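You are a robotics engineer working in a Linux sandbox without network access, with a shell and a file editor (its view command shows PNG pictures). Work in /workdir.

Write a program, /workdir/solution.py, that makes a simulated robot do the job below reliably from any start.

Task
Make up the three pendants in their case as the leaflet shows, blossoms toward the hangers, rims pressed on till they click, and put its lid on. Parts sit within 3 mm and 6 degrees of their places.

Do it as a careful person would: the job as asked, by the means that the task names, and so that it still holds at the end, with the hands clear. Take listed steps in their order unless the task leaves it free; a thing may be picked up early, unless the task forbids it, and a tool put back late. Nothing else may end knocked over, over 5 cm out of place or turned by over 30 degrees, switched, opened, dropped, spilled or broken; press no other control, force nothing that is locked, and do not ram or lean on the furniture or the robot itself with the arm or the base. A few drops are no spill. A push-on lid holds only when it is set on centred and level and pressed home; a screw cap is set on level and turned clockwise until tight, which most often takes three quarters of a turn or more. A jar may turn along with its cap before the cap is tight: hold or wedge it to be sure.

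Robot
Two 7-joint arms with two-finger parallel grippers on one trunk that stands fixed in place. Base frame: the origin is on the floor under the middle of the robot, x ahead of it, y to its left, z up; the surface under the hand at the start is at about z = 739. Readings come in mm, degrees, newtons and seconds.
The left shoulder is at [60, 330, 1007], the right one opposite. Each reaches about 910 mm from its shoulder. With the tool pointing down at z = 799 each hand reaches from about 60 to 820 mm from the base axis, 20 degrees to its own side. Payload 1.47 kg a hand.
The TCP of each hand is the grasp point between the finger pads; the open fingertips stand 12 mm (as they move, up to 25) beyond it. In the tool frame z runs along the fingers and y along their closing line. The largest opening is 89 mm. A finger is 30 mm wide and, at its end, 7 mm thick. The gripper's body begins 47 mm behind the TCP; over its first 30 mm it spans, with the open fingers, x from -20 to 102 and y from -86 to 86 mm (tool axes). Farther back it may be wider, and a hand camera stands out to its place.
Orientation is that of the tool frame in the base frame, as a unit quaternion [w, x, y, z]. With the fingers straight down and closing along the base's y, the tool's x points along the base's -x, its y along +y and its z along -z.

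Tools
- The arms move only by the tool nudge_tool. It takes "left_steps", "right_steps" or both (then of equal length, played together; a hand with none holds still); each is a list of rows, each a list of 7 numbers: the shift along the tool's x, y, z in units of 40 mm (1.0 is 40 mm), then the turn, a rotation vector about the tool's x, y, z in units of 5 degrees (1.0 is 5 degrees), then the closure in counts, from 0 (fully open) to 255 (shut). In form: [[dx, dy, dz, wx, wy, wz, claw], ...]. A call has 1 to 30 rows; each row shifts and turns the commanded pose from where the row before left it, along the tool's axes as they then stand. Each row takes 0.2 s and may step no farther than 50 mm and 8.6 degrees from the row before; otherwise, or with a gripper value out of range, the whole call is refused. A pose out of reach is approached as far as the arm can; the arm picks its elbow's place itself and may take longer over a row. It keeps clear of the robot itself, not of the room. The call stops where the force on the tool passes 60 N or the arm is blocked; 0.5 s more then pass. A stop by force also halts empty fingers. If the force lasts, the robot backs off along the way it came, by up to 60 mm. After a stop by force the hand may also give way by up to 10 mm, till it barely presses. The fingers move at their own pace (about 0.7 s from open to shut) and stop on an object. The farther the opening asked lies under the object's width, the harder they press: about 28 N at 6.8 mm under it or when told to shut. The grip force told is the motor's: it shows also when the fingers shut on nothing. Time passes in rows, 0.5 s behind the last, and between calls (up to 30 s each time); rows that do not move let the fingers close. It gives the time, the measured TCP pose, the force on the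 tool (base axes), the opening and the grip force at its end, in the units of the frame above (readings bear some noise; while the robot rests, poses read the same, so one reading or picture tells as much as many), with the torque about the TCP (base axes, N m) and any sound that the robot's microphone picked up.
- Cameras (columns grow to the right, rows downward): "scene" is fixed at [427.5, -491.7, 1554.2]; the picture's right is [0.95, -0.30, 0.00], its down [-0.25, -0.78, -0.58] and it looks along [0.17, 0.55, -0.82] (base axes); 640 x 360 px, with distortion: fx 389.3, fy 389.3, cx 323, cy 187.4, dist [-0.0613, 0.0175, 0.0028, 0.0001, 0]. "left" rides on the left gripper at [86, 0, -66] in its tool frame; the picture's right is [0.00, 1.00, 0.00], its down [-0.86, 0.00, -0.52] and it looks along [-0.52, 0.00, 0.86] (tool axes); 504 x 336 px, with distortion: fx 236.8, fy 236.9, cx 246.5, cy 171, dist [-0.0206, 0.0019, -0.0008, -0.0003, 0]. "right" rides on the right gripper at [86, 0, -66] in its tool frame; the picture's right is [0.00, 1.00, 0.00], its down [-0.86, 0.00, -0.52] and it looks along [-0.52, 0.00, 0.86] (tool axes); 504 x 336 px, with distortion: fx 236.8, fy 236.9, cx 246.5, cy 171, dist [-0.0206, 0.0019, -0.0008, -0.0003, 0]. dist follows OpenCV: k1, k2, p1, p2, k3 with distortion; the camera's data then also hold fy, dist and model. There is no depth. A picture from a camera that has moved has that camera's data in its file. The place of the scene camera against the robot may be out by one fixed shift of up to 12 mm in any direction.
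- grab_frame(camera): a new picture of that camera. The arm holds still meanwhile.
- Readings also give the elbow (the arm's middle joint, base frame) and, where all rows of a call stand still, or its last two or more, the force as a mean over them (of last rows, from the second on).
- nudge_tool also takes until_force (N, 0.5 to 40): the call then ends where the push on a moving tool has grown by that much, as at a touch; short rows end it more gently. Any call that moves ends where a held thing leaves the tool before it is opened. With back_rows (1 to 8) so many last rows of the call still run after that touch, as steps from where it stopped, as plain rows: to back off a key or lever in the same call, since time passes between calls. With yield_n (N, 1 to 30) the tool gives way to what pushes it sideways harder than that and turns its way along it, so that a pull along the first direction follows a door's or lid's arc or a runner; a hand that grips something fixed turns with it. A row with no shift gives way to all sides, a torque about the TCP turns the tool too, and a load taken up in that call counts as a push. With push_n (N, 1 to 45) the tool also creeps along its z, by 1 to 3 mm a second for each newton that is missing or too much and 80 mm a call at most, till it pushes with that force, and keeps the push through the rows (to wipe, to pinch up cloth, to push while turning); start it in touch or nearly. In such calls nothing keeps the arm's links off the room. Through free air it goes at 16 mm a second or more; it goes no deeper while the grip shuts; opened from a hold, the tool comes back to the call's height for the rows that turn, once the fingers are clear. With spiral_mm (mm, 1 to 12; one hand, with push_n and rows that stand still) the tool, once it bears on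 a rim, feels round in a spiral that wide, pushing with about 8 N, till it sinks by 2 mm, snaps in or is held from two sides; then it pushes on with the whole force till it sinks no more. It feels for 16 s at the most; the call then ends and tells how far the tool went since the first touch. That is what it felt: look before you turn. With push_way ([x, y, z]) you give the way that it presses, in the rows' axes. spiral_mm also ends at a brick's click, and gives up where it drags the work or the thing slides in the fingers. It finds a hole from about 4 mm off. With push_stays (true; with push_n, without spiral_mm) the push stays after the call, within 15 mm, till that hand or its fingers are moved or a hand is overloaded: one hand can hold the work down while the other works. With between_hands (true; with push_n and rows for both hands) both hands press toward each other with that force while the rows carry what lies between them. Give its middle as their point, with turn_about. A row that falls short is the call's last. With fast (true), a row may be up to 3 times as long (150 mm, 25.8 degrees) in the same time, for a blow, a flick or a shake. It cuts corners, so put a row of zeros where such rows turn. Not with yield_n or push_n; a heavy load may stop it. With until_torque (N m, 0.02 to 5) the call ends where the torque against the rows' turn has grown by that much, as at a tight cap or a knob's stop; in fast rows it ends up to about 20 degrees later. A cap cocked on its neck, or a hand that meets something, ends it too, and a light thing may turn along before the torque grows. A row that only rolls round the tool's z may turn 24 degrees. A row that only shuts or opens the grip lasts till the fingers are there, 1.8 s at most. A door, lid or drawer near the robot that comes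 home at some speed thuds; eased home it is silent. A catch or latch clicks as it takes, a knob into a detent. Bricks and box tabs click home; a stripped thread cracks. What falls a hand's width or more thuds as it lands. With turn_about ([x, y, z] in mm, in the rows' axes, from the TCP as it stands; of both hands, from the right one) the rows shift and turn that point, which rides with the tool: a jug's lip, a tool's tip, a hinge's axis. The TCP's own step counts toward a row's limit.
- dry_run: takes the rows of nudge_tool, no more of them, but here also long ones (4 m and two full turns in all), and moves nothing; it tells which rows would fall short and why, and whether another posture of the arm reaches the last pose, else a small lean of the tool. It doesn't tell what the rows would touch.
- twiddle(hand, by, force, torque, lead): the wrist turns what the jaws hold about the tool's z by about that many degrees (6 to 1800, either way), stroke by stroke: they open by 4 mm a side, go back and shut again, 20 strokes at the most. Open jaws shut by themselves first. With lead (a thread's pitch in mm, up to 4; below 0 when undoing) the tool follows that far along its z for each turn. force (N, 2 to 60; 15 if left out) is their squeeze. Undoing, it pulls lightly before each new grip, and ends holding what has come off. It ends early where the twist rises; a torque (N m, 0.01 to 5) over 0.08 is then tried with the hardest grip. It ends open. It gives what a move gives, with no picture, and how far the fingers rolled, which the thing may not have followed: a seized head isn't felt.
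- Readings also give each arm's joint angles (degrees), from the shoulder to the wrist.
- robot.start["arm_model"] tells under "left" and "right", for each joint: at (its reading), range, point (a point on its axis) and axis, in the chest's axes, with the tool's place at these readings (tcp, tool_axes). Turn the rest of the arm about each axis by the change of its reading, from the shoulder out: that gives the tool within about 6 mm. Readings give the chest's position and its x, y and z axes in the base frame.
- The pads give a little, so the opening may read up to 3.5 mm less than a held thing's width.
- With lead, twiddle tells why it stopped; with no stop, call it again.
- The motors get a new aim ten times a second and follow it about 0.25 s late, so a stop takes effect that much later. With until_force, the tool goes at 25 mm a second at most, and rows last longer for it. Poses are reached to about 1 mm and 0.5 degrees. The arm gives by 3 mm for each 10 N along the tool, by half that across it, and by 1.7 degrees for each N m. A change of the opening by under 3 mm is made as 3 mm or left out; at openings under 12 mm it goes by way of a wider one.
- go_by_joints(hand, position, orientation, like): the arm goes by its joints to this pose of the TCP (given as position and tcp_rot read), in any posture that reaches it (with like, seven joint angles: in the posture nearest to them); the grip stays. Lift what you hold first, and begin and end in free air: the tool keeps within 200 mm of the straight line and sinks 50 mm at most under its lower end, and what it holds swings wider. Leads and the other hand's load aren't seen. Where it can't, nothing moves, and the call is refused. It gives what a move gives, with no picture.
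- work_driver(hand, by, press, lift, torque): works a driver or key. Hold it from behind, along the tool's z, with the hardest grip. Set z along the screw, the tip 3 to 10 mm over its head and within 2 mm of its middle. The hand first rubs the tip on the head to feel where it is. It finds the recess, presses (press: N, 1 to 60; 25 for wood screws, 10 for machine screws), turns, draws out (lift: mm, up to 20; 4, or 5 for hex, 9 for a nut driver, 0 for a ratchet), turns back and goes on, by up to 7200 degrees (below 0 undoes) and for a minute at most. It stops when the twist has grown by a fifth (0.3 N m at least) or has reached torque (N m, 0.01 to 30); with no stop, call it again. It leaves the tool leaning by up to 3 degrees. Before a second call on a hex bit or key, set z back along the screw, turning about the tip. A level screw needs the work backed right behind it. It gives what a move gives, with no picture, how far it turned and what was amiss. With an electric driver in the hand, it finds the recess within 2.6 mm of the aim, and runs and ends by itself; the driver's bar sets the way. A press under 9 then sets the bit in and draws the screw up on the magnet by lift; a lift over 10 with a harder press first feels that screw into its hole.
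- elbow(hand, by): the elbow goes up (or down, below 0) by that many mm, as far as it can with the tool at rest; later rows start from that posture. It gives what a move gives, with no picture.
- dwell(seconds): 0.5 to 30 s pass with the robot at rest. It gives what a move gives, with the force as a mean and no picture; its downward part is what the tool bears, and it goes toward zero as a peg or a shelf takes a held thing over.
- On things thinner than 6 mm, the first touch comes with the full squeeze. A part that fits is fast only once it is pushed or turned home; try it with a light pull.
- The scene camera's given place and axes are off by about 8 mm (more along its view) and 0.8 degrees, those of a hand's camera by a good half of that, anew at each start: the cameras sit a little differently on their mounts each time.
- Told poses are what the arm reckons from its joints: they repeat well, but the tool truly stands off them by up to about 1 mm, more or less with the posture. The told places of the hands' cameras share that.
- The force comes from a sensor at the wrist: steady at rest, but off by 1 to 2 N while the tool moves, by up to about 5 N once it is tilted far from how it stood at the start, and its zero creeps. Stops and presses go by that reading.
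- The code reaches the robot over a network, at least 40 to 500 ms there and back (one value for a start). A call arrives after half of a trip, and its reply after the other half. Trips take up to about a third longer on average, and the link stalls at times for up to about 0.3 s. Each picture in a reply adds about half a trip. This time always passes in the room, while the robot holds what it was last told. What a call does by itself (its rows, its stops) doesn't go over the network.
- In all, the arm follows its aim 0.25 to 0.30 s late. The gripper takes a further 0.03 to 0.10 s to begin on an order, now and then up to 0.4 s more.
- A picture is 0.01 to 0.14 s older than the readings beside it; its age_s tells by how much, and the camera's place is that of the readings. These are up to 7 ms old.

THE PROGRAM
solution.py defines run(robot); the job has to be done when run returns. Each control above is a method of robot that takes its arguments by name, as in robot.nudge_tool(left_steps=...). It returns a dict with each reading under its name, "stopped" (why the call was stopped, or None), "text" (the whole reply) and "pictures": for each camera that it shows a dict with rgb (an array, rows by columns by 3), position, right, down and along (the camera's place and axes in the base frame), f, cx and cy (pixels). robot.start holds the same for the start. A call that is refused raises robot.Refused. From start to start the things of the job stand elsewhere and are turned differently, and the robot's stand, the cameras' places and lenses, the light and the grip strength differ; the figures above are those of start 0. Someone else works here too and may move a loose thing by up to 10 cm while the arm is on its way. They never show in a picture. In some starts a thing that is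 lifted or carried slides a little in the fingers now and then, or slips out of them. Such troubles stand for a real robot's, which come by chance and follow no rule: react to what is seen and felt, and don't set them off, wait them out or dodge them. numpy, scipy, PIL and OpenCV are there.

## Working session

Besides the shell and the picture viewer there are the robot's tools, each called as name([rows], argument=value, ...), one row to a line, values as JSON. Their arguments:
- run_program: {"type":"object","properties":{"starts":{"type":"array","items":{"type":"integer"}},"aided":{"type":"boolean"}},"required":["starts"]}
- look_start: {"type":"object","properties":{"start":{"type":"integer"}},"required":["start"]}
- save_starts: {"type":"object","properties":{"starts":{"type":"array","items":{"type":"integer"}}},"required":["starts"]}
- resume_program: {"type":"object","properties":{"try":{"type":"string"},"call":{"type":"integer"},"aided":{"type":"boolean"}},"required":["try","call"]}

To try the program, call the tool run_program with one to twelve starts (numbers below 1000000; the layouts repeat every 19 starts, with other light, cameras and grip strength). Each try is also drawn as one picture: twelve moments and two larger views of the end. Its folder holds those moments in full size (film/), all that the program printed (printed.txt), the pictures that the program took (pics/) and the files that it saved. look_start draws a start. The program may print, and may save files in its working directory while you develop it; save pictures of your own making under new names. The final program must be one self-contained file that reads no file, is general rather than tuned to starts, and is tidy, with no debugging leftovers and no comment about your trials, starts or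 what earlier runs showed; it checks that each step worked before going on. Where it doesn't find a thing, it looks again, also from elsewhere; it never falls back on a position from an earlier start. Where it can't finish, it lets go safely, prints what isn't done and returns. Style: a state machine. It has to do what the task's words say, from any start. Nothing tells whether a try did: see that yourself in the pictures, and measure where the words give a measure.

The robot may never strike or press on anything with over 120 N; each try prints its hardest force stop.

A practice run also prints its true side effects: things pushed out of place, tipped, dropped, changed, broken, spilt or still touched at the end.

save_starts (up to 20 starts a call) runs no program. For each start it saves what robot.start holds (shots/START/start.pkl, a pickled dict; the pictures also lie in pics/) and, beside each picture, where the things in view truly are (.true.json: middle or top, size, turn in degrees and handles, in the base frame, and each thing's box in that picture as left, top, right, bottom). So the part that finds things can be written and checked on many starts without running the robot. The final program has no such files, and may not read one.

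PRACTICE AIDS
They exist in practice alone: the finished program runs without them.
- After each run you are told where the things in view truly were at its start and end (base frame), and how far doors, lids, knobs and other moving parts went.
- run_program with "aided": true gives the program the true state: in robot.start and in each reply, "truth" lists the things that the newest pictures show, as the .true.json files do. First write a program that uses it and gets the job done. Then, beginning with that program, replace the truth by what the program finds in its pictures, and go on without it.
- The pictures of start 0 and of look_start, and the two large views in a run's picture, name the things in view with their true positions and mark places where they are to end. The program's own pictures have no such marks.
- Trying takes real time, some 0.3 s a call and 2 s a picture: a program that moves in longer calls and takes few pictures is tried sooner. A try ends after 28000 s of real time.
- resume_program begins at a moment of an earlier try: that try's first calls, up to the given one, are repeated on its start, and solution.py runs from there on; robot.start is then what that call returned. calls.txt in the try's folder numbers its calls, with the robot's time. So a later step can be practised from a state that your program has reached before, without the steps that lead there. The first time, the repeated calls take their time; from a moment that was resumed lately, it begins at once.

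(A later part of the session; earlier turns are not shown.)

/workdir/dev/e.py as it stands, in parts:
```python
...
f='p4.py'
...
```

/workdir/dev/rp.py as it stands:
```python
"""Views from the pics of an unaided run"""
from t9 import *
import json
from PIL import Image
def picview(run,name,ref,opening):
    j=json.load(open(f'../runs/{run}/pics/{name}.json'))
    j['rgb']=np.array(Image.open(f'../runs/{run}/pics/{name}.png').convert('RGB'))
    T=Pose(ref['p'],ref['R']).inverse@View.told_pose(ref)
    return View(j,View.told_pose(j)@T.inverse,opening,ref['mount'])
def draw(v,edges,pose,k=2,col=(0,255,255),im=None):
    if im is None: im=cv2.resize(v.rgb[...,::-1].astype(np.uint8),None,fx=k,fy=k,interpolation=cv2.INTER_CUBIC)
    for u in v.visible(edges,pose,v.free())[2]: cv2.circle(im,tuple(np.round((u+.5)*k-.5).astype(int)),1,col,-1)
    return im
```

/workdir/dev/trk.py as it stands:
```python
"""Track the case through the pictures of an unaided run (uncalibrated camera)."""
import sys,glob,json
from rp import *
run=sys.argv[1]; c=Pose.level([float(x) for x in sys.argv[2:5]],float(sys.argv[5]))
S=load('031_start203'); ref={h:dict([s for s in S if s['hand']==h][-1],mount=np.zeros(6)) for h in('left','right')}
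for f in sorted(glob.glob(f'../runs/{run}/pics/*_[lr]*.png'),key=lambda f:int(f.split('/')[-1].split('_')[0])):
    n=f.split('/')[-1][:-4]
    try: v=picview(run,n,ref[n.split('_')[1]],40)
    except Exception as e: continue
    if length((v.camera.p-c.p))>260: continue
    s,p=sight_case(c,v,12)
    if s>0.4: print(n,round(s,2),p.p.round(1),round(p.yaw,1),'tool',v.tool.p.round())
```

run_program(starts=[70008,70009,70010,70011,70012,70013])

```text
start 70008: the program ran to its end; ended at 589 s after 293 calls; force stops 0; side effects: none; picture: runs/041_start70008/film.png
truly, at the start (base frame, mm): pendant case middle [577.0, 4.0, 760.0], turned 98.0 degrees; oval brass setting middle [401.0, -50.0, 751.0], turned 57.0 degrees; oval picture glass middle [368.0, -153.0, 753.0], turned 17.0 degrees; round brass setting middle [480.0, -158.0, 751.0], turned -116.0 degrees; round picture glass middle [732.0, -122.0, 753.0], turned 66.0 degrees; square brass setting middle [673.0, 251.0, 751.0], turned 52.0 degrees; square picture glass middle [605.0, 186.0, 753.0], turned 140.0 degrees; glazed case lid middle [766.0, 153.0, 770.0], turned 81.0 degrees; oval bronze rim middle [629.0, -184.0, 751.0], turned -99.0 degrees; round bronze rim middle [645.0, -257.0, 751.0], turned -84.0 degrees; square bronze rim middle [539.0, 198.0, 751.0], turned -37.0 degrees; purple painted pane middle [516.0, -457.0, 797.0], turned -94.0 degrees; blue painted pane middle [558.0, -460.0, 797.0], turned -94.0 degrees; red painted pane middle [599.0, -463.0, 797.0], turned -94.0 degrees; pane rack middle [579.0, -462.0, 760.0], turned -94.0 degrees; yellow painted pane middle [641.0, -466.0, 797.0], turned -94.0 degrees
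truly, at the end (base frame, mm): pendant case middle [573.0, -1.0, 760.0], turned 99.0 degrees; oval brass setting middle [583.0, -68.0, 772.0], turned 99.0 degrees; oval picture glass middle [590.0, -67.0, 778.0], turned 97.0 degrees; round brass setting middle [572.0, -2.0, 772.0], turned 99.0 degrees; round picture glass middle [578.0, -1.0, 778.0], turned 99.0 degrees; square brass setting middle [561.0, 65.0, 772.0], turned 99.0 degrees; square picture glass middle [567.0, 66.0, 778.0], turned 98.0 degrees; glazed case lid middle [573.0, -1.0, 786.0], turned 99.0 degrees; oval bronze rim middle [589.0, -67.0, 777.0], turned -80.0 degrees; round bronze rim middle [578.0, -1.0, 777.0], turned -45.0 degrees; square bronze rim middle [568.0, 66.0, 777.0], turned 9.0 degrees; purple painted pane middle [516.0, -457.0, 797.0], turned -94.0 degrees; blue painted pane middle [558.0, -460.0, 797.0], turned -94.0 degrees; red painted pane middle [599.0, -463.0, 797.0], turned -94.0 degrees; pane rack middle [579.0, -462.0, 760.0], turned -94.0 degrees; yellow painted pane middle [641.0, -466.0, 797.0], turned -94.0 degrees
truly, parts that move: brown carton right bottom flap turns from 90 (shut) to 0 (open) degrees: -0 at the start, -0 to -0 on the way, -0 at the end
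The pendants are made up and the lid is on.

start 70009: the program ran to its end; ended at 699 s after 368 calls; force stops 0; side effects: none; picture: runs/041_start70009/film.png
truly, at the start (base frame, mm): pendant case middle [613.0, 33.0, 746.0], turned -87.0 degrees; oval brass setting middle [742.0, 311.0, 737.0], turned -67.0 degrees; oval picture glass middle [617.0, -136.0, 739.0], turned -60.0 degrees; round brass setting middle [488.0, -48.0, 737.0], turned -101.0 degrees; round picture glass middle [445.0, 284.0, 739.0], turned 61.0 degrees; square brass setting middle [644.0, 266.0, 737.0], turned 74.0 degrees; square picture glass middle [532.0, 252.0, 739.0], turned 8.0 degrees; glazed case lid middle [753.0, -35.0, 757.0], turned 106.0 degrees; oval bronze rim middle [755.0, -219.0, 738.0], turned 98.0 degrees; round bronze rim middle [502.0, -192.0, 738.0], turned -92.0 degrees; square bronze rim middle [518.0, 124.0, 738.0], turned -159.0 degrees; purple painted pane middle [582.0, -386.0, 784.0], turned -90.0 degrees; blue painted pane middle [623.0, -386.0, 784.0], turned -90.0 degrees; red painted pane middle [665.0, -386.0, 784.0], turned -90.0 degrees; red tape gun middle [648.0, 531.0, 762.0], turned 5.0 degrees; pane rack middle [644.0, -386.0, 746.0], turned -90.0 degrees
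truly, at the end (base frame, mm): pendant case middle [610.0, 39.0, 746.0], turned -89.0 degrees; oval brass setting middle [610.0, 106.0, 758.0], turned -89.0 degrees; oval picture glass middle [603.0, 105.0, 764.0], turned -89.0 degrees; round brass setting middle [610.0, 39.0, 758.0], turned -89.0 degrees; round picture glass middle [604.0, 39.0, 764.0], turned -88.0 degrees; square brass setting middle [612.0, -27.0, 758.0], turned -88.0 degrees; square picture glass middle [606.0, -27.0, 764.0], turned -87.0 degrees; glazed case lid middle [610.0, 39.0, 772.0], turned 91.0 degrees; square bronze rim middle [606.0, -28.0, 764.0], turned -178.0 degrees; purple painted pane middle [582.0, -386.0, 784.0], turned -90.0 degrees; blue painted pane middle [623.0, -386.0, 784.0], turned -90.0 degrees; brown carton right bottom flap middle [530.0, 714.0, 738.0], turned to -0.0 degrees (shut 90.0, open 0.0); red painted pane middle [665.0, -386.0, 784.0], turned -90.0 degrees; pane rack middle [644.0, -386.0, 746.0], turned -90.0 degrees; brown carton back bottom flap middle [526.0, 744.0, 744.0], turned to 0.0 degrees (shut 90.0, open 0.0); red tape gun middle [648.0, 531.0, 762.0], turned 5.0 degrees
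truly, parts that move: brown carton right bottom flap turns from 90 (shut) to 0 (open) degrees: -0 at the start, -0 to -0 on the way, -0 at the end; brown carton back bottom flap turns from 90 (shut) to 0 (open) degrees: 0 at the start, 0 to 0 on the way, 0 at the end
aim: something slipped out of the right hand
aim: something slipped out of the right hand
The pendants are made up and the lid is on.

start 70010: the program ran to its end; ended at 704 s after 363 calls; force stops 0; side effects: none; picture: runs/041_start70010/film.png
truly, at the start (base frame, mm): pendant case middle [592.0, -27.0, 751.0], turned -94.0 degrees; oval brass setting middle [467.0, -7.0, 742.0], turned 132.0 degrees; oval picture glass middle [420.0, -178.0, 744.0], turned 70.0 degrees; round brass setting middle [468.0, -88.0, 742.0], turned -107.0 degrees; round picture glass middle [849.0, 178.0, 744.0], turned -5.0 degrees; square brass setting middle [690.0, 227.0, 742.0], turned 132.0 degrees; square picture glass middle [494.0, 71.0, 744.0], turned 164.0 degrees; glazed case lid middle [753.0, -18.0, 763.0], turned -76.0 degrees; oval bronze rim middle [705.0, -188.0, 743.0], turned -134.0 degrees; round bronze rim middle [628.0, -322.0, 743.0], turned 109.0 degrees; square bronze rim middle [422.0, 180.0, 743.0], turned 176.0 degrees; purple painted pane middle [543.0, -455.0, 788.0], turned -96.0 degrees; blue painted pane middle [583.0, -459.0, 788.0], turned -96.0 degrees; red painted pane middle [624.0, -464.0, 788.0], turned -96.0 degrees; pane rack middle [604.0, -462.0, 751.0], turned -96.0 degrees; yellow painted pane middle [664.0, -468.0, 788.0], turned -96.0 degrees
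truly, at the end (base frame, mm): pendant case middle [591.0, -27.0, 751.0], turned -94.0 degrees; oval brass setting middle [596.0, 42.0, 764.0], turned -94.0 degrees; oval picture glass middle [590.0, 42.0, 770.0], turned -94.0 degrees; round brass setting middle [592.0, -27.0, 764.0], turned -92.0 degrees; round picture glass middle [585.0, -27.0, 770.0], turned -92.0 degrees; square brass setting middle [587.0, -96.0, 764.0], turned -93.0 degrees; square picture glass middle [581.0, -96.0, 770.0], turned -92.0 degrees; glazed case lid middle [592.0, -27.0, 778.0], turned -93.0 degrees; oval bronze rim middle [590.0, 42.0, 770.0], turned -94.0 degrees; round bronze rim middle [585.0, -27.0, 770.0], turned 138.0 degrees; square bronze rim middle [581.0, -96.0, 770.0], turned 177.0 degrees; purple painted pane middle [543.0, -455.0, 788.0], turned -96.0 degrees; blue painted pane middle [583.0, -459.0, 788.0], turned -96.0 degrees; red painted pane middle [624.0, -464.0, 788.0], turned -96.0 degrees; pane rack middle [604.0, -462.0, 751.0], turned -96.0 degrees; lantern base middle [590.0, -626.0, 800.0], turned -96.0 degrees
truly, parts that move: brown carton right bottom flap turns from 90 (shut) to 0 (open) degrees: -0 at the start, -0 to -0 on the way, -0 at the end; brown carton right wall turns from 90 (shut) to 0 (open) degrees: 2 at the start, 2 to 2 on the way, 2 at the end; brown carton right top flap turns from 90 (shut) to 0 (open) degrees: -0 at the start, -0 to -0 on the way, -0 at the end
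look: the oval setting is not where it was
aim: something slipped out of the left hand
check: the oval glass does not seem to sit in its place
The pendants are made up and the lid is on.

start 70011: the program ran to its end; ended at 513 s after 282 calls; force stops 0; side effects: none; picture: runs/041_start70011/film.png
truly, at the start (base frame, mm): pendant case middle [580.0, -11.0, 755.0], turned -80.0 degrees; oval brass setting middle [375.0, 82.0, 747.0], turned -154.0 degrees; oval picture glass middle [716.0, -301.0, 748.0], turned -86.0 degrees; round brass setting middle [457.0, 62.0, 747.0], turned -152.0 degrees; round picture glass middle [600.0, 208.0, 748.0], turned -50.0 degrees; square brass setting middle [689.0, 230.0, 747.0], turned 150.0 degrees; square picture glass middle [485.0, -80.0, 748.0], turned -83.0 degrees; glazed case lid middle [749.0, 47.0, 767.0], turned -79.0 degrees; oval bronze rim middle [622.0, -266.0, 747.0], turned -168.0 degrees; round bronze rim middle [703.0, -193.0, 747.0], turned 78.0 degrees; square bronze rim middle [504.0, 170.0, 747.0], turned -159.0 degrees; purple painted pane middle [594.0, -422.0, 790.0], turned -86.0 degrees; blue painted pane middle [633.0, -419.0, 790.0], turned -86.0 degrees; red painted pane middle [672.0, -416.0, 790.0], turned -86.0 degrees
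truly, at the end (base frame, mm): pendant case middle [580.0, -11.0, 755.0], turned -81.0 degrees; oval brass setting middle [569.0, 57.0, 768.0], turned -81.0 degrees; oval picture glass middle [563.0, 56.0, 774.0], turned -81.0 degrees; round brass setting middle [581.0, -11.0, 768.0], turned -80.0 degrees; round picture glass middle [574.0, -12.0, 774.0], turned -80.0 degrees; square brass setting middle [592.0, -80.0, 768.0], turned -82.0 degrees; square picture glass middle [585.0, -81.0, 774.0], turned -82.0 degrees; glazed case lid middle [580.0, -11.0, 783.0], turned -81.0 degrees; oval bronze rim middle [563.0, 56.0, 774.0], turned 100.0 degrees; round bronze rim middle [574.0, -12.0, 774.0], turned 88.0 degrees; square bronze rim middle [585.0, -81.0, 774.0], turned -172.0 degrees; brown carton right bottom flap middle [461.0, 671.0, 747.0], turned to -0.0 degrees (shut 90.0, open 0.0); brown carton back bottom flap middle [455.0, 701.0, 753.0], turned to 0.0 degrees (shut 90.0, open 0.0); red tape gun middle [592.0, 497.0, 771.0], turned 9.0 degrees; blue painted pane middle [633.0, -419.0, 790.0], turned -86.0 degrees; brown carton right wall middle [546.0, 677.0, 747.0], turned to 2.0 degrees (shut 90.0, open 0.0)
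truly, parts that move: brown carton right bottom flap turns from 90 (shut) to 0 (open) degrees: -0 at the start, -0 to -0 on the way, -0 at the end; brown carton back bottom flap turns from 90 (shut) to 0 (open) degrees: 0 at the start, 0 to 0 on the way, 0 at the end; brown carton right wall turns from 90 (shut) to 0 (open) degrees: 2 at the start, 2 to 2 on the way, 2 at the end; brown carton right top flap turns from 90 (shut) to 0 (open) degrees: -0 at the start, -0 to -0 on the way, -0 at the end; brown carton back top flap turns from 90 (shut) to 0 (open) degrees: 0 at the start, 0 to 0 on the way, 0 at the end
The pendants are made up and the lid is on.

start 70012: the program ran to its end; ended at 641 s after 366 calls; force stops 0; side effects: none; picture: runs/041_start70012/film.png
truly, at the start (base frame, mm): pendant case middle [480.0, -144.0, 755.0], turned -130.0 degrees; oval brass setting middle [613.0, 101.0, 746.0], turned -143.0 degrees; oval picture glass middle [582.0, -353.0, 748.0], turned -62.0 degrees; round brass setting middle [316.0, -206.0, 746.0], turned 61.0 degrees; round picture glass middle [713.0, -210.0, 748.0], turned -106.0 degrees; square brass setting middle [521.0, 149.0, 746.0], turned 150.0 degrees; square picture glass middle [458.0, 69.0, 748.0], turned 62.0 degrees; glazed case lid middle [733.0, -28.0, 766.0], turned 88.0 degrees; oval bronze rim middle [641.0, -256.0, 747.0], turned -86.0 degrees; round bronze rim middle [488.0, -379.0, 747.0], turned 20.0 degrees; square bronze rim middle [699.0, 175.0, 747.0], turned -167.0 degrees
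truly, at the end (base frame, mm): pendant case middle [480.0, -144.0, 755.0], turned -130.0 degrees; oval brass setting middle [525.0, -91.0, 768.0], turned -130.0 degrees; round brass setting middle [480.0, -144.0, 768.0], turned -131.0 degrees; round picture glass middle [475.0, -140.0, 774.0], turned -130.0 degrees; square brass setting middle [435.0, -198.0, 768.0], turned -133.0 degrees; square picture glass middle [431.0, -193.0, 774.0], turned -133.0 degrees; glazed case lid middle [479.0, -144.0, 782.0], turned 50.0 degrees; oval bronze rim middle [520.0, -87.0, 774.0], turned -130.0 degrees; round bronze rim middle [475.0, -140.0, 774.0], turned 41.0 degrees; square bronze rim middle [430.0, -193.0, 774.0], turned -133.0 degrees; purple painted pane middle [525.0, -562.0, 790.0], turned -91.0 degrees; brown carton right bottom flap middle [484.0, 539.0, 746.0], turned to -0.0 degrees (shut 90.0, open 0.0); brown carton back bottom flap middle [481.0, 569.0, 753.0], turned to 0.0 degrees (shut 90.0, open 0.0); blue painted pane middle [565.0, -563.0, 790.0], turned -91.0 degrees; brown carton right wall middle [569.0, 537.0, 746.0], turned to 2.0 degrees (shut 90.0, open 0.0); brown carton back wall middle [570.0, 568.0, 753.0], turned to 178.0 degrees (shut 90.0, open 0.0)
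truly, parts that move: brown carton right bottom flap turns from 90 (shut) to 0 (open) degrees: -0 at the start, -0 to -0 on the way, -0 at the end; brown carton back bottom flap turns from 90 (shut) to 0 (open) degrees: 0 at the start, 0 to 0 on the way, 0 at the end; brown carton right wall turns from 90 (shut) to 0 (open) degrees: 2 at the start, 2 to 2 on the way, 2 at the end; brown carton back wall turns from 90 (shut) to 0 (open) degrees: 178 at the start, 178 to 178 on the way, 178 at the end; brown carton right top flap turns from 90 (shut) to 0 (open) degrees: -0 at the start, -0 to -0 on the way, -0 at the end; brown carton back top flap turns from 90 (shut) to 0 (open) degrees: 0 at the start, 0 to 0 on the way, 0 at the end
look: the square setting is not where it was
aim: something slipped out of the right hand
The pendants are made up and the lid is on.

start 70013: the program ran to its end; ended at 583 s after 339 calls; force stops 0; side effects: none; picture: runs/041_start70013/film.png
truly, at the start (base frame, mm): pendant case middle [567.0, -2.0, 754.0], turned -81.0 degrees; oval brass setting middle [582.0, 202.0, 745.0], turned -142.0 degrees; oval picture glass middle [443.0, -25.0, 747.0], turned 87.0 degrees; round brass setting middle [434.0, -144.0, 745.0], turned 146.0 degrees; round picture glass middle [335.0, 7.0, 747.0], turned 179.0 degrees; square brass setting middle [399.0, 127.0, 745.0], turned -36.0 degrees; square picture glass middle [715.0, 291.0, 747.0], turned 125.0 degrees; glazed case lid middle [711.0, -57.0, 765.0], turned 95.0 degrees; oval bronze rim middle [493.0, -312.0, 746.0], turned -83.0 degrees; round bronze rim middle [612.0, -330.0, 746.0], turned -86.0 degrees; square bronze rim middle [708.0,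 172.0, 746.0], turned 84.0 degrees; purple painted pane middle [596.0, -478.0, 790.0], turned -84.0 degrees; red tape gun middle [560.0, 441.0, 770.0], turned 11.0 degrees; blue painted pane middle [636.0, -473.0, 790.0], turned -84.0 degrees; red painted pane middle [677.0, -469.0, 790.0], turned -84.0 degrees; pane rack middle [656.0, -471.0, 754.0], turned -84.0 degrees
truly, at the end (base frame, mm): pendant case middle [522.0, 43.0, 754.0], turned -78.0 degrees; oval brass setting middle [509.0, 111.0, 767.0], turned -78.0 degrees; oval picture glass middle [503.0, 110.0, 772.0], turned -78.0 degrees; round brass setting middle [522.0, 43.0, 767.0], turned -78.0 degrees; round picture glass middle [516.0, 42.0, 772.0], turned -78.0 degrees; square brass setting middle [537.0, -23.0, 767.0], turned -78.0 degrees; square picture glass middle [531.0, -24.0, 772.0], turned -78.0 degrees; glazed case lid middle [522.0, 43.0, 780.0], turned 102.0 degrees; oval bronze rim middle [503.0, 109.0, 772.0], turned -78.0 degrees; round bronze rim middle [516.0, 42.0, 772.0], turned -44.0 degrees; square bronze rim middle [531.0, -24.0, 772.0], turned 102.0 degrees; brown carton back bottom flap middle [415.0, 639.0, 752.0], turned to 0.0 degrees (shut 90.0, open 0.0); purple painted pane middle [596.0, -478.0, 790.0], turned -84.0 degrees; red tape gun middle [560.0, 441.0, 770.0], turned 11.0 degrees; brown carton back wall middle [503.0, 649.0, 752.0], turned to 178.0 degrees (shut 90.0, open 0.0); blue painted pane middle [636.0, -473.0, 790.0], turned -84.0 degrees
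truly, parts that move: brown carton right bottom flap turns from 90 (shut) to 0 (open) degrees: -0 at the start, -0 to -0 on the way, -0 at the end; brown carton back bottom flap turns from 90 (shut) to 0 (open) degrees: 0 at the start, 0 to 0 on the way, 0 at the end; brown carton right wall turns from 90 (shut) to 0 (open) degrees: 2 at the start, 2 to 2 on the way, 2 at the end; brown carton back wall turns from 90 (shut) to 0 (open) degrees: 178 at the start, 178 to 178 on the way, 178 at the end; brown carton right top flap turns from 90 (shut) to 0 (open) degrees: -0 at the start, -0 to -0 on the way, -0 at the end; brown carton back top flap turns from 90 (shut) to 0 (open) degrees: 0 at the start, 0 to 0 on the way, 0 at the end
calibrate: the case is not where it was
pick: something slipped out of the left hand
The pendants are made up and the lid is on.
```

```bash
cd /workdir/dev; python3 - <<'EOF'
import glob,cv2,numpy as np
rows=[]
for r in ('041_start70009','041_start70012'):
    F=sorted(glob.glob(f'../runs/{r}/pics/*_[lr]*.png'),key=lambda f:int(f.split('/')[-1].split('_')[0]))
    rows.append(np.hstack([cv2.imread(F[i]) for i in (-7,-3,-2)]))
cv2.imwrite('/workdir/view/ends.png',np.vstack(rows))
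EOF
echo old; python3 trk.py 041_start70013 567 -2 741 -81 | head -12; echo new; python3 trk.py 041_start70013 522 43 741 -78 | head -4
```

```text
old
036_right 0.58 [567.   -8.4 738. ] -80.6 tool [547. -20. 890.]
new
038_right 0.58 [523.4  36.1 736.9] -77.2 tool [531.  23. 832.]
077_right 0.6 [523.4  36.7 737.8] -77.2 tool [504.  21. 890.]
079_right 0.63 [523.9  37.3 736.7] -77.2 tool [484.  62. 832.]
081_right 0.54 [524.2  35.5 737.3] -77.2 tool [540.  -8. 832.]
```

View /workdir/view/ends.png

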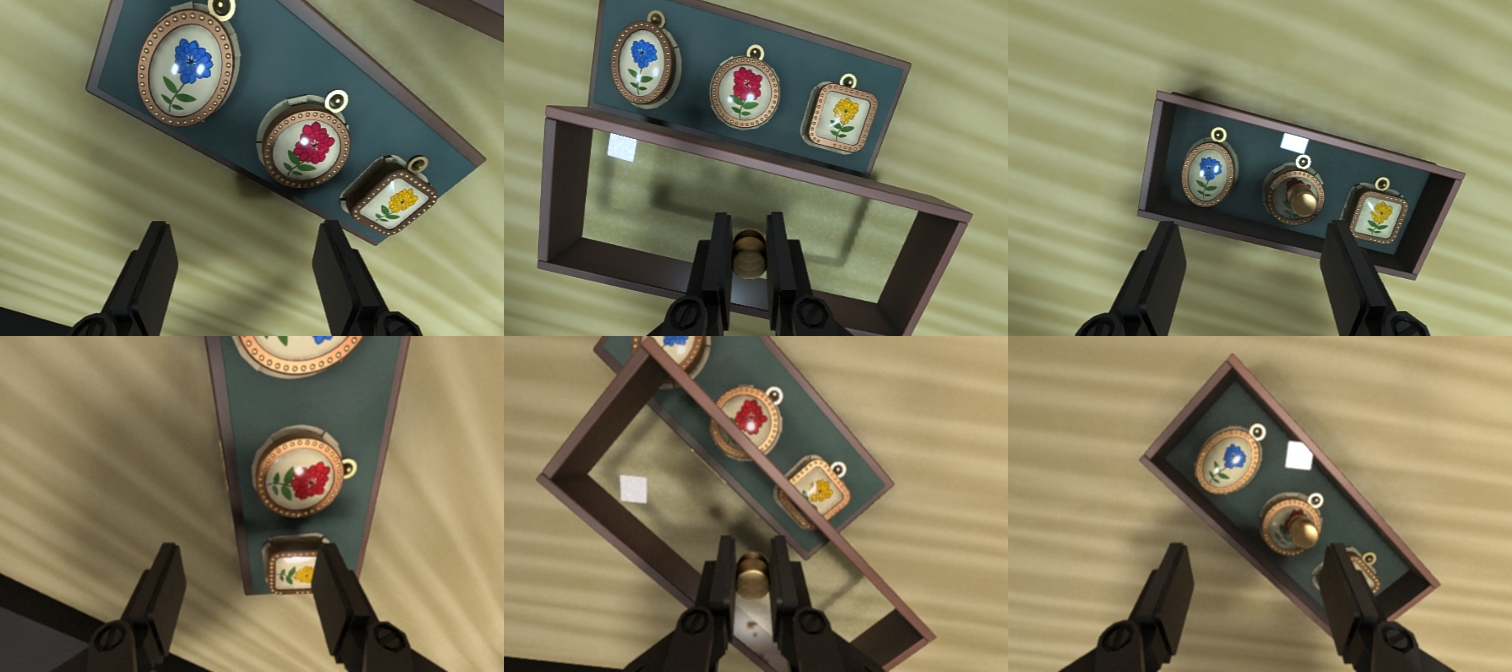

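```bash
cd /workdir/dev; python3 - <<'EOF'
import glob,cv2,numpy as np
F=[f for f in sorted(glob.glob('../runs/040_start70005/pics/*_[lr]*.png'),key=lambda f:int(f.split('/')[-1].split('_')[0])) if int(f.split('/')[-1].split('_')[0]) in (126,134,150,166,174,188)]
im=[cv2.resize(cv2.imread(f),(378,252),interpolation=cv2.INTER_AREA) for f in F]
cv2.imwrite('/workdir/view/shift.png',np.vstack([np.hstack(im[:3]),np.hstack(im[3:6])]))
EOF
```

```text
(no output)
```

View /workdir/view/shift.png

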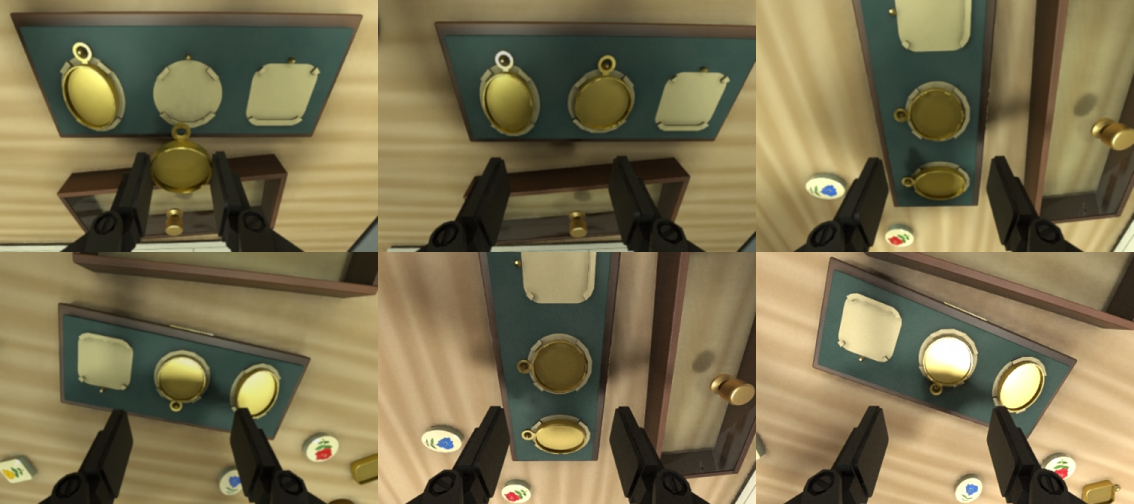

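run_program(starts=[70014,70015,70016,70017,70018,70019])

```text
start 70014: the program ran to its end; ended at 612 s after 302 calls; force stops 0; side effects: none; picture: runs/042_start70014/film.png
truly, at the start (base frame, mm): pendant case middle [644.0, 131.0, 757.0], turned -87.0 degrees; oval brass setting middle [548.0, 358.0, 748.0], turned -56.0 degrees; oval picture glass middle [676.0, -53.0, 750.0], turned 157.0 degrees; round brass setting middle [402.0, -25.0, 748.0], turned 141.0 degrees; round picture glass middle [533.0, 107.0, 750.0], turned 123.0 degrees; square brass setting middle [819.0, 308.0, 748.0], turned 41.0 degrees; square picture glass middle [500.0, 211.0, 750.0], turned 163.0 degrees; glazed case lid middle [787.0, 130.0, 767.0], turned -94.0 degrees; oval bronze rim middle [522.0, -199.0, 749.0], turned 101.0 degrees; round bronze rim middle [531.0, 7.0, 749.0], turned 85.0 degrees; square bronze rim middle [728.0, 289.0, 749.0], turned -34.0 degrees; purple painted pane middle [602.0, -303.0, 792.0], turned -92.0 degrees; blue painted pane middle [641.0, -305.0, 792.0], turned -92.0 degrees; red painted pane middle [680.0, -306.0, 792.0], turned -92.0 degrees; pane rack middle [661.0, -305.0, 756.0], turned -92.0 degrees; yellow painted pane middle [719.0, -307.0, 792.0], turned -92.0 degrees
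truly, at the end (base frame, mm): pendant case middle [644.0, 131.0, 757.0], turned -87.0 degrees; oval brass setting middle [642.0, 197.0, 769.0], turned -87.0 degrees; oval picture glass middle [636.0, 196.0, 774.0], turned -87.0 degrees; round brass setting middle [644.0, 131.0, 769.0], turned -88.0 degrees; round picture glass middle [638.0, 131.0, 774.0], turned -86.0 degrees; square brass setting middle [647.0, 66.0, 769.0], turned -87.0 degrees; square picture glass middle [641.0, 66.0, 774.0], turned -87.0 degrees; glazed case lid middle [644.0, 131.0, 782.0], turned -88.0 degrees; oval bronze rim middle [636.0, 197.0, 774.0], turned 93.0 degrees; round bronze rim middle [638.0, 131.0, 774.0], turned 87.0 degrees; square bronze rim middle [641.0, 65.0, 774.0], turned 2.0 degrees; purple painted pane middle [602.0, -303.0, 792.0], turned -92.0 degrees; lantern base middle [660.0, -470.0, 806.0], turned -92.0 degrees; blue painted pane middle [641.0, -305.0, 792.0], turned -92.0 degrees; red painted pane middle [680.0, -306.0, 792.0], turned -92.0 degrees; pane rack middle [661.0, -305.0, 756.0], turned -92.0 degrees
The pendants are made up and the lid is on.

start 70015: the program ran to its end; ended at 665 s after 368 calls; force stops 0; side effects: none; picture: runs/042_start70015/film.png
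truly, at the start (base frame, mm): pendant case middle [591.0, 15.0, 751.0], turned -89.0 degrees; oval brass setting middle [484.0, 47.0, 743.0], turned -98.0 degrees; oval picture glass middle [553.0, -183.0, 744.0], turned -114.0 degrees; round brass setting middle [456.0, -110.0, 743.0], turned 94.0 degrees; round picture glass middle [439.0, 236.0, 744.0], turned -178.0 degrees; square brass setting middle [634.0, 244.0, 743.0], turned -83.0 degrees; square picture glass middle [496.0, 261.0, 744.0], turned -100.0 degrees; glazed case lid middle [710.0, 13.0, 762.0], turned -84.0 degrees; oval bronze rim middle [728.0, -224.0, 743.0], turned 156.0 degrees; round bronze rim middle [486.0, -266.0, 743.0], turned -9.0 degrees; square bronze rim middle [699.0, 164.0, 743.0], turned -107.0 degrees; purple painted pane middle [580.0, -404.0, 786.0], turned -86.0 degrees; blue painted pane middle [619.0, -401.0, 786.0], turned -86.0 degrees; red painted pane middle [658.0, -399.0, 786.0], turned -86.0 degrees; pane rack middle [639.0, -400.0, 751.0], turned -86.0 degrees; yellow painted pane middle [697.0, -396.0, 786.0], turned -86.0 degrees
truly, at the end (base frame, mm): pendant case middle [591.0, 15.0, 751.0], turned -89.0 degrees; oval brass setting middle [590.0, 81.0, 764.0], turned -89.0 degrees; oval picture glass middle [584.0, 80.0, 769.0], turned -88.0 degrees; round brass setting middle [591.0, 15.0, 764.0], turned -88.0 degrees; round picture glass middle [584.0, 15.0, 769.0], turned -87.0 degrees; square brass setting middle [594.0, -51.0, 764.0], turned -88.0 degrees; square picture glass middle [588.0, -51.0, 769.0], turned -88.0 degrees; glazed case lid middle [592.0, 15.0, 777.0], turned -89.0 degrees; oval bronze rim middle [584.0, 81.0, 769.0],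 turned 92.0 degrees; round bronze rim middle [585.0, 15.0, 769.0], turned 24.0 degrees; square bronze rim middle [587.0, -51.0, 769.0], turned -178.0 degrees; purple painted pane middle [580.0, -404.0, 786.0], turned -86.0 degrees; red tape gun middle [582.0, 516.0, 768.0], turned 9.0 degrees; blue painted pane middle [619.0, -401.0, 786.0], turned -86.0 degrees; brown carton back bottom flap middle [446.0, 720.0, 750.0], turned to 0.0 degrees (shut 90.0, open 0.0); red painted pane middle [658.0, -399.0, 786.0], turned -86.0 degrees
truly, parts that move: brown carton right bottom flap turns from 90 (shut) to 0 (open) degrees: -0 at the start, -0 to -0 on the way, -0 at the end; brown carton back bottom flap turns from 90 (shut) to 0 (open) degrees: 0 at the start, 0 to 0 on the way, 0 at the end; brown carton back wall turns from 90 (shut) to 0 (open) degrees: 178 at the start, 178 to 178 on the way, 178 at the end; brown carton right wall turns from 90 (shut) to 0 (open) degrees: 2 at the start, 2 to 2 on the way, 2 at the end
look: the oval rim is not where it was
The pendants are made up and the lid is on.

start 70016: the program ran to its end; ended at 942 s after 446 calls; force stops 0; side effects: none; picture: runs/042_start70016/film.png
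truly, at the start (base frame, mm): pendant case middle [603.0, -6.0, 761.0], turned -88.0 degrees; oval brass setting middle [606.0, 241.0, 752.0], turned 68.0 degrees; oval picture glass middle [454.0, -37.0, 754.0], turned 162.0 degrees; round brass setting middle [549.0, -194.0, 752.0], turned -117.0 degrees; round picture glass middle [435.0, 94.0, 754.0], turned 102.0 degrees; square brass setting middle [777.0, 287.0, 752.0], turned 178.0 degrees; square picture glass middle [491.0, 30.0, 754.0], turned 54.0 degrees; glazed case lid middle [755.0, -53.0, 772.0], turned -86.0 degrees; oval bronze rim middle [681.0, -279.0, 753.0], turned -88.0 degrees; round bronze rim middle [487.0, -340.0, 753.0], turned -28.0 degrees; square bronze rim middle [537.0, 330.0, 753.0], turned -63.0 degrees; purple painted pane middle [569.0, -407.0, 796.0], turned -92.0 degrees; red tape gun middle [666.0, 507.0, 777.0], turned 3.0 degrees; blue painted pane middle [609.0, -409.0, 796.0], turned -92.0 degrees; red painted pane middle [648.0, -410.0, 796.0], turned -92.0 degrees; pane rack middle [628.0, -410.0, 760.0], turned -92.0 degrees
truly, at the end (base frame, mm): pendant case middle [603.0, -4.0, 761.0], turned -88.0 degrees; round brass setting middle [604.0, -5.0, 774.0], turned -88.0 degrees; round picture glass middle [598.0, -6.0, 779.0], turned -88.0 degrees; square brass setting middle [606.0, -72.0, 774.0], turned -90.0 degrees; square picture glass middle [600.0, -71.0, 779.0], turned -90.0 degrees; glazed case lid middle [604.0, -4.0, 788.0], turned -88.0 degrees; round bronze rim middle [598.0, -5.0, 779.0], turned -27.0 degrees; square bronze rim middle [600.0, -72.0, 779.0], turned 0.0 degrees; purple painted pane middle [569.0, -407.0, 796.0], turned -92.0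 degrees; blue painted pane middle [609.0, -409.0, 796.0], turned -92.0 degrees; red painted pane middle [648.0, -410.0, 796.0], turned -92.0 degrees; pane rack middle [628.0, -410.0, 760.0], turned -92.0 degrees; lantern base middle [627.0, -575.0, 810.0], turned -92.0 degrees; yellow painted pane middle [687.0, -412.0, 796.0], turned -92.0 degrees
truly, parts that move: brown carton right bottom flap turns from 90 (shut) to 0 (open) degrees: -0 at the start, -0 to -0 on the way, -0 at the end; brown carton back bottom flap turns from 90 (shut) to 0 (open) degrees: 0 at the start, 0 to 0 on the way, 0 at the end; brown carton right wall turns from 90 (shut) to 0 (open) degrees: 2 at the start, 2 to 2 on the way, 2 at the end
calibrate: the views of the case disagree
aim: something slipped out of the right hand
aim: something slipped out of the left hand
The pendants are made up and the lid is on.

start 70017: the program ran to its end; ended at 676 s after 379 calls; force stops 0; side effects: none; picture: runs/042_start70017/film.png
truly, at the start (base frame, mm): pendant case middle [477.0, -191.0, 761.0], turned -87.0 degrees; oval brass setting middle [641.0, -37.0, 752.0], turned 63.0 degrees; oval picture glass middle [550.0, -496.0, 754.0], turned 165.0 degrees; round brass setting middle [383.0, -360.0, 752.0], turned -120.0 degrees; round picture glass middle [500.0, 67.0, 754.0], turned -160.0 degrees; square brass setting middle [759.0, -86.0, 752.0], turned 93.0 degrees; square picture glass middle [740.0, -23.0, 754.0], turned -8.0 degrees; glazed case lid middle [718.0, -239.0, 772.0], turned 85.0 degrees; oval bronze rim middle [607.0, -442.0, 753.0], turned 87.0 degrees; round bronze rim middle [596.0, -344.0, 753.0], turned 16.0 degrees; square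 bronze rim middle [521.0, -10.0, 753.0], turned -129.0 degrees
truly, at the end (base frame, mm): pendant case middle [477.0, -192.0, 761.0], turned -87.0 degrees; oval picture glass middle [468.0, -127.0, 779.0], turned -86.0 degrees; round brass setting middle [478.0, -191.0, 773.0], turned -87.0 degrees; round picture glass middle [471.0, -191.0, 779.0], turned -88.0 degrees; square brass setting middle [481.0, -258.0, 773.0], turned -87.0 degrees; square picture glass middle [474.0, -258.0, 779.0], turned -87.0 degrees; glazed case lid middle [477.0, -192.0, 787.0], turned 92.0 degrees; oval bronze rim middle [469.0, -126.0, 778.0], turned 94.0 degrees; round bronze rim middle [471.0, -191.0, 778.0], turned 30.0 degrees; square bronze rim middle [475.0, -258.0, 778.0], turned -177.0 degrees; purple painted pane middle [517.0, -595.0, 797.0], turned -95.0 degrees; blue painted pane middle [557.0, -599.0, 797.0], turned -95.0 degrees; red painted pane middle [597.0, -602.0, 797.0], turned -95.0 degrees; pane rack middle [577.0, -600.0, 761.0], turned -95.0 degrees; yellow painted pane middle [636.0, -605.0, 797.0], turned -95.0 degrees; red tape gun middle [656.0, 313.0, 777.0], turned 0.0 degrees
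truly, parts that move: brown carton back bottom flap turns from 90 (shut) to 0 (open) degrees: 0 at the start, 0 to 0 on the way, 0 at the end; brown carton right bottom flap turns from 90 (shut) to 0 (open) degrees: -0 at the start, -0 to -0 on the way, -0 at the end; brown carton right wall turns from 90 (shut) to 0 (open) degrees: 2 at the start, 2 to 2 on the way, 2 at the end; brown carton back wall turns from 90 (shut) to 0 (open) degrees: 178 at the start, 178 to 178 on the way, 178 at the end; brown carton right top flap turns from 90 (shut) to 0 (open) degrees: -0 at the start, -0 to -0 on the way, -0 at the end; brown carton back top flap turns from 90 (shut) to 0 (open) degrees: 0 at the start, 0 to 0 on the way, 0 at the end
aim: something slipped out of the right hand
pick: something slipped out of the right hand
The pendants are made up and the lid is on.

start 70018: the program ran to its end; ended at 698 s after 327 calls; force stops 0; side effects: none; picture: runs/042_start70018/film.png
truly, at the start (base frame, mm): pendant case middle [569.0, -35.0, 759.0], turned -87.0 degrees; oval brass setting middle [426.0, -101.0, 751.0], turned -54.0 degrees; oval picture glass middle [453.0, 14.0, 753.0], turned 25.0 degrees; round brass setting middle [311.0, -235.0, 751.0], turned 172.0 degrees; round picture glass middle [604.0, 199.0, 753.0], turned 55.0 degrees; square brass setting middle [424.0, 96.0, 751.0], turned -26.0 degrees; square picture glass middle [694.0, 159.0, 753.0], turned -120.0 degrees; glazed case lid middle [692.0, -13.0, 770.0], turned -85.0 degrees; oval bronze rim middle [703.0, -319.0, 752.0], turned 90.0 degrees; round bronze rim middle [643.0, -253.0, 752.0], turned 39.0 degrees; square bronze rim middle [674.0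, 243.0, 752.0], turned -130.0 degrees; red tape gun middle [594.0, 424.0, 776.0], turned 6.0 degrees; purple painted pane middle [551.0, -494.0, 797.0], turned -89.0 degrees; blue painted pane middle [592.0, -493.0, 797.0], turned -89.0 degrees
truly, at the end (base frame, mm): pendant case middle [568.0, -35.0, 759.0], turned -87.0 degrees; oval picture glass middle [560.0, 30.0, 777.0], turned -88.0 degrees; round picture glass middle [562.0, -36.0, 777.0], turned -86.0 degrees; square picture glass middle [566.0, -101.0, 777.0], turned -88.0 degrees; glazed case lid middle [568.0, -36.0, 785.0], turned -87.0 degrees; oval bronze rim middle [560.0, 30.0, 777.0], turned 94.0 degrees; round bronze rim middle [562.0, -36.0, 777.0], turned 77.0 degrees; square bronze rim middle [566.0, -101.0, 777.0], turned 2.0 degrees; purple painted pane middle [551.0, -494.0, 797.0], turned -89.0 degrees; brown carton right bottom flap middle [471.0, 604.0, 751.0], turned to -0.0 degrees (shut 90.0, open 0.0); brown carton back bottom flap middle [467.0, 634.0, 758.0], turned to 0.0 degrees (shut 90.0, open 0.0); blue painted pane middle [592.0, -493.0, 797.0], turned -89.0 degrees; brown carton right wall middle [556.0, 606.0, 751.0], turned to 2.0 degrees (shut 90.0, open 0.0); red painted pane middle [634.0, -492.0, 797.0], turned -89.0 degrees; red tape gun middle [594.0, 424.0, 776.0], turned 6.0 degrees; brown carton back wall middle [555.0, 636.0, 758.0], turned to 178.0 degrees (shut 90.0, open 0.0)
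truly, parts that move: brown carton right bottom flap turns from 90 (shut) to 0 (open) degrees: -0 at the start, -0 to -0 on the way, -0 at the end; brown carton back bottom flap turns from 90 (shut) to 0 (open) degrees: 0 at the start, 0 to 0 on the way, 0 at the end; brown carton right wall turns from 90 (shut) to 0 (open) degrees: 2 at the start, 2 to 2 on the way, 2 at the end; brown carton right top flap turns from 90 (shut) to 0 (open) degrees: -0 at the start, -0 to -0 on the way, -0 at the end; brown carton back top flap turns from 90 (shut) to 0 (open) degrees: 0 at the start, 0 to 0 on the way, 0 at the end; brown carton back wall turns from 90 (shut) to 0 (open) degrees: 178 at the start, 178 to 178 on the way, 178 at the end
look: the lid is not where it was
The pendants are made up and the lid is on.

start 70019: the program ran to its end; ended at 582 s after 327 calls; force stops 0; side effects: none; picture: runs/042_start70019/film.png
truly, at the start (base frame, mm): pendant case middle [595.0, -38.0, 751.0], turned -93.0 degrees; oval brass setting middle [610.0, 281.0, 743.0], turned -100.0 degrees; oval picture glass middle [473.0, -207.0, 744.0], turned 83.0 degrees; round brass setting middle [391.0, -303.0, 743.0], turned 93.0 degrees; round picture glass middle [665.0, 162.0, 744.0], turned -19.0 degrees; square brass setting middle [497.0, 77.0, 743.0], turned 74.0 degrees; square picture glass middle [558.0, 168.0, 744.0], turned -31.0 degrees; glazed case lid middle [733.0, -104.0, 762.0], turned -79.0 degrees; oval bronze rim middle [479.0, -283.0, 743.0], turned -173.0 degrees; round bronze rim middle [661.0, -318.0, 743.0], turned -35.0 degrees; square bronze rim middle [790.0, 237.0, 743.0], turned 23.0 degrees; purple painted pane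 middle [524.0, -466.0, 789.0], turned -95.0 degrees; blue painted pane middle [565.0, -470.0, 789.0], turned -95.0 degrees; red painted pane middle [606.0, -473.0, 789.0], turned -95.0 degrees
truly, at the end (base frame, mm): pendant case middle [595.0, -38.0, 751.0], turned -93.0 degrees; oval brass setting middle [600.0, 28.0, 763.0], turned -93.0 degrees; oval picture glass middle [593.0, 28.0, 769.0], turned -95.0 degrees; round brass setting middle [596.0, -39.0, 763.0], turned -92.0 degrees; round picture glass middle [590.0, -38.0, 769.0], turned -93.0 degrees; square brass setting middle [592.0, -103.0, 763.0], turned -94.0 degrees; square picture glass middle [586.0, -103.0, 769.0], turned -94.0 degrees; glazed case lid middle [595.0, -38.0, 777.0], turned -93.0 degrees; oval bronze rim middle [594.0, 28.0, 769.0], turned -94.0 degrees; round bronze rim middle [590.0, -38.0, 769.0], turned -8.0 degrees; square bronze rim middle [586.0, -103.0, 769.0], turned -4.0 degrees; purple painted pane middle [524.0, -466.0, 789.0], turned -95.0 degrees; blue painted pane middle [565.0, -470.0, 789.0], turned -95.0 degrees; red painted pane middle [606.0, -473.0, 789.0], turned -95.0 degrees; pane rack middle [585.0, -471.0, 752.0], turned -95.0 degrees; yellow painted pane middle [647.0, -477.0, 789.0], turned -95.0 degrees
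truly, parts that move: brown carton right bottom flap turns from 90 (shut) to 0 (open) degrees: -0 at the start, -0 to -0 on the way, -0 at the end; brown carton right top flap turns from 90 (shut) to 0 (open) degrees: -0 at the start, -0 to -0 on the way, -0 at the end; brown carton back wall turns from 90 (shut) to 0 (open) degrees: 178 at the start, 178 to 178 on the way, 178 at the end
The pendants are made up and the lid is on.
```

```bash
cd /workdir/dev; python3 - <<'EOF'
import glob,cv2,numpy as np
cols=[]
for r in ('042_start70016','042_start70017','042_start70018'):
    F=sorted(glob.glob(f'../runs/{r}/pics/*_[lr]*.png'),key=lambda f:int(f.split('/')[-1].split('_')[0]))
    cols.append(np.vstack([cv2.imread(F[i]) for i in (-2,-1)]))
cv2.imwrite('/workdir/view/ends2.png',np.hstack(cols))
EOF
md5sum ../solution.py final_v4.py ../runs/042_start70019/solution.py; for r in ../runs/04[012]_start700*; do echo -n "$(grep -c slipped $r/printed.txt) "; done; echo; grep -l "does not seem" ../runs/04[012]_start700*/printed.txt | wc -l;  grep -h "does not seem\|did not close" ../runs/04[012]_start700*/printed.txt
```

```text
8ae787f7f00c42a3955ed70c3769b7c0  ../solution.py
8ae787f7f00c42a3955ed70c3769b7c0  final_v4.py
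8ae787f7f00c42a3955ed70c3769b7c0  ../runs/042_start70019/solution.py
0 0 1 0 2 5 0 0 2 1 0 1 1 0 0 2 2 0 0 
3
check: the oval glass does not seem to sit in its place
pick: the fingers did not close on the square rim
pick: the fingers did not close on the oval glass
check: the round setting does not seem to sit in its place
check: the oval glass does not seem to sit in its place
check: the oval glass does not seem to sit in its place
```

View /workdir/view/ends2.png

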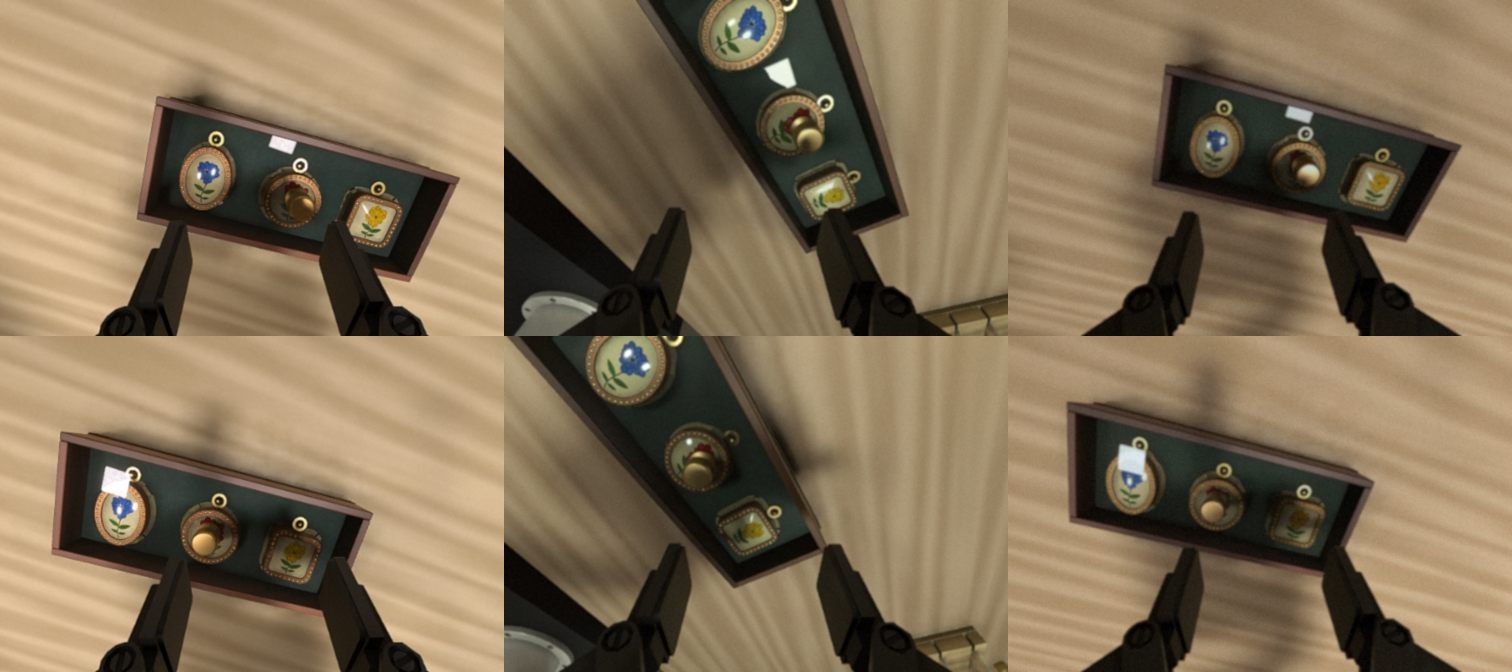

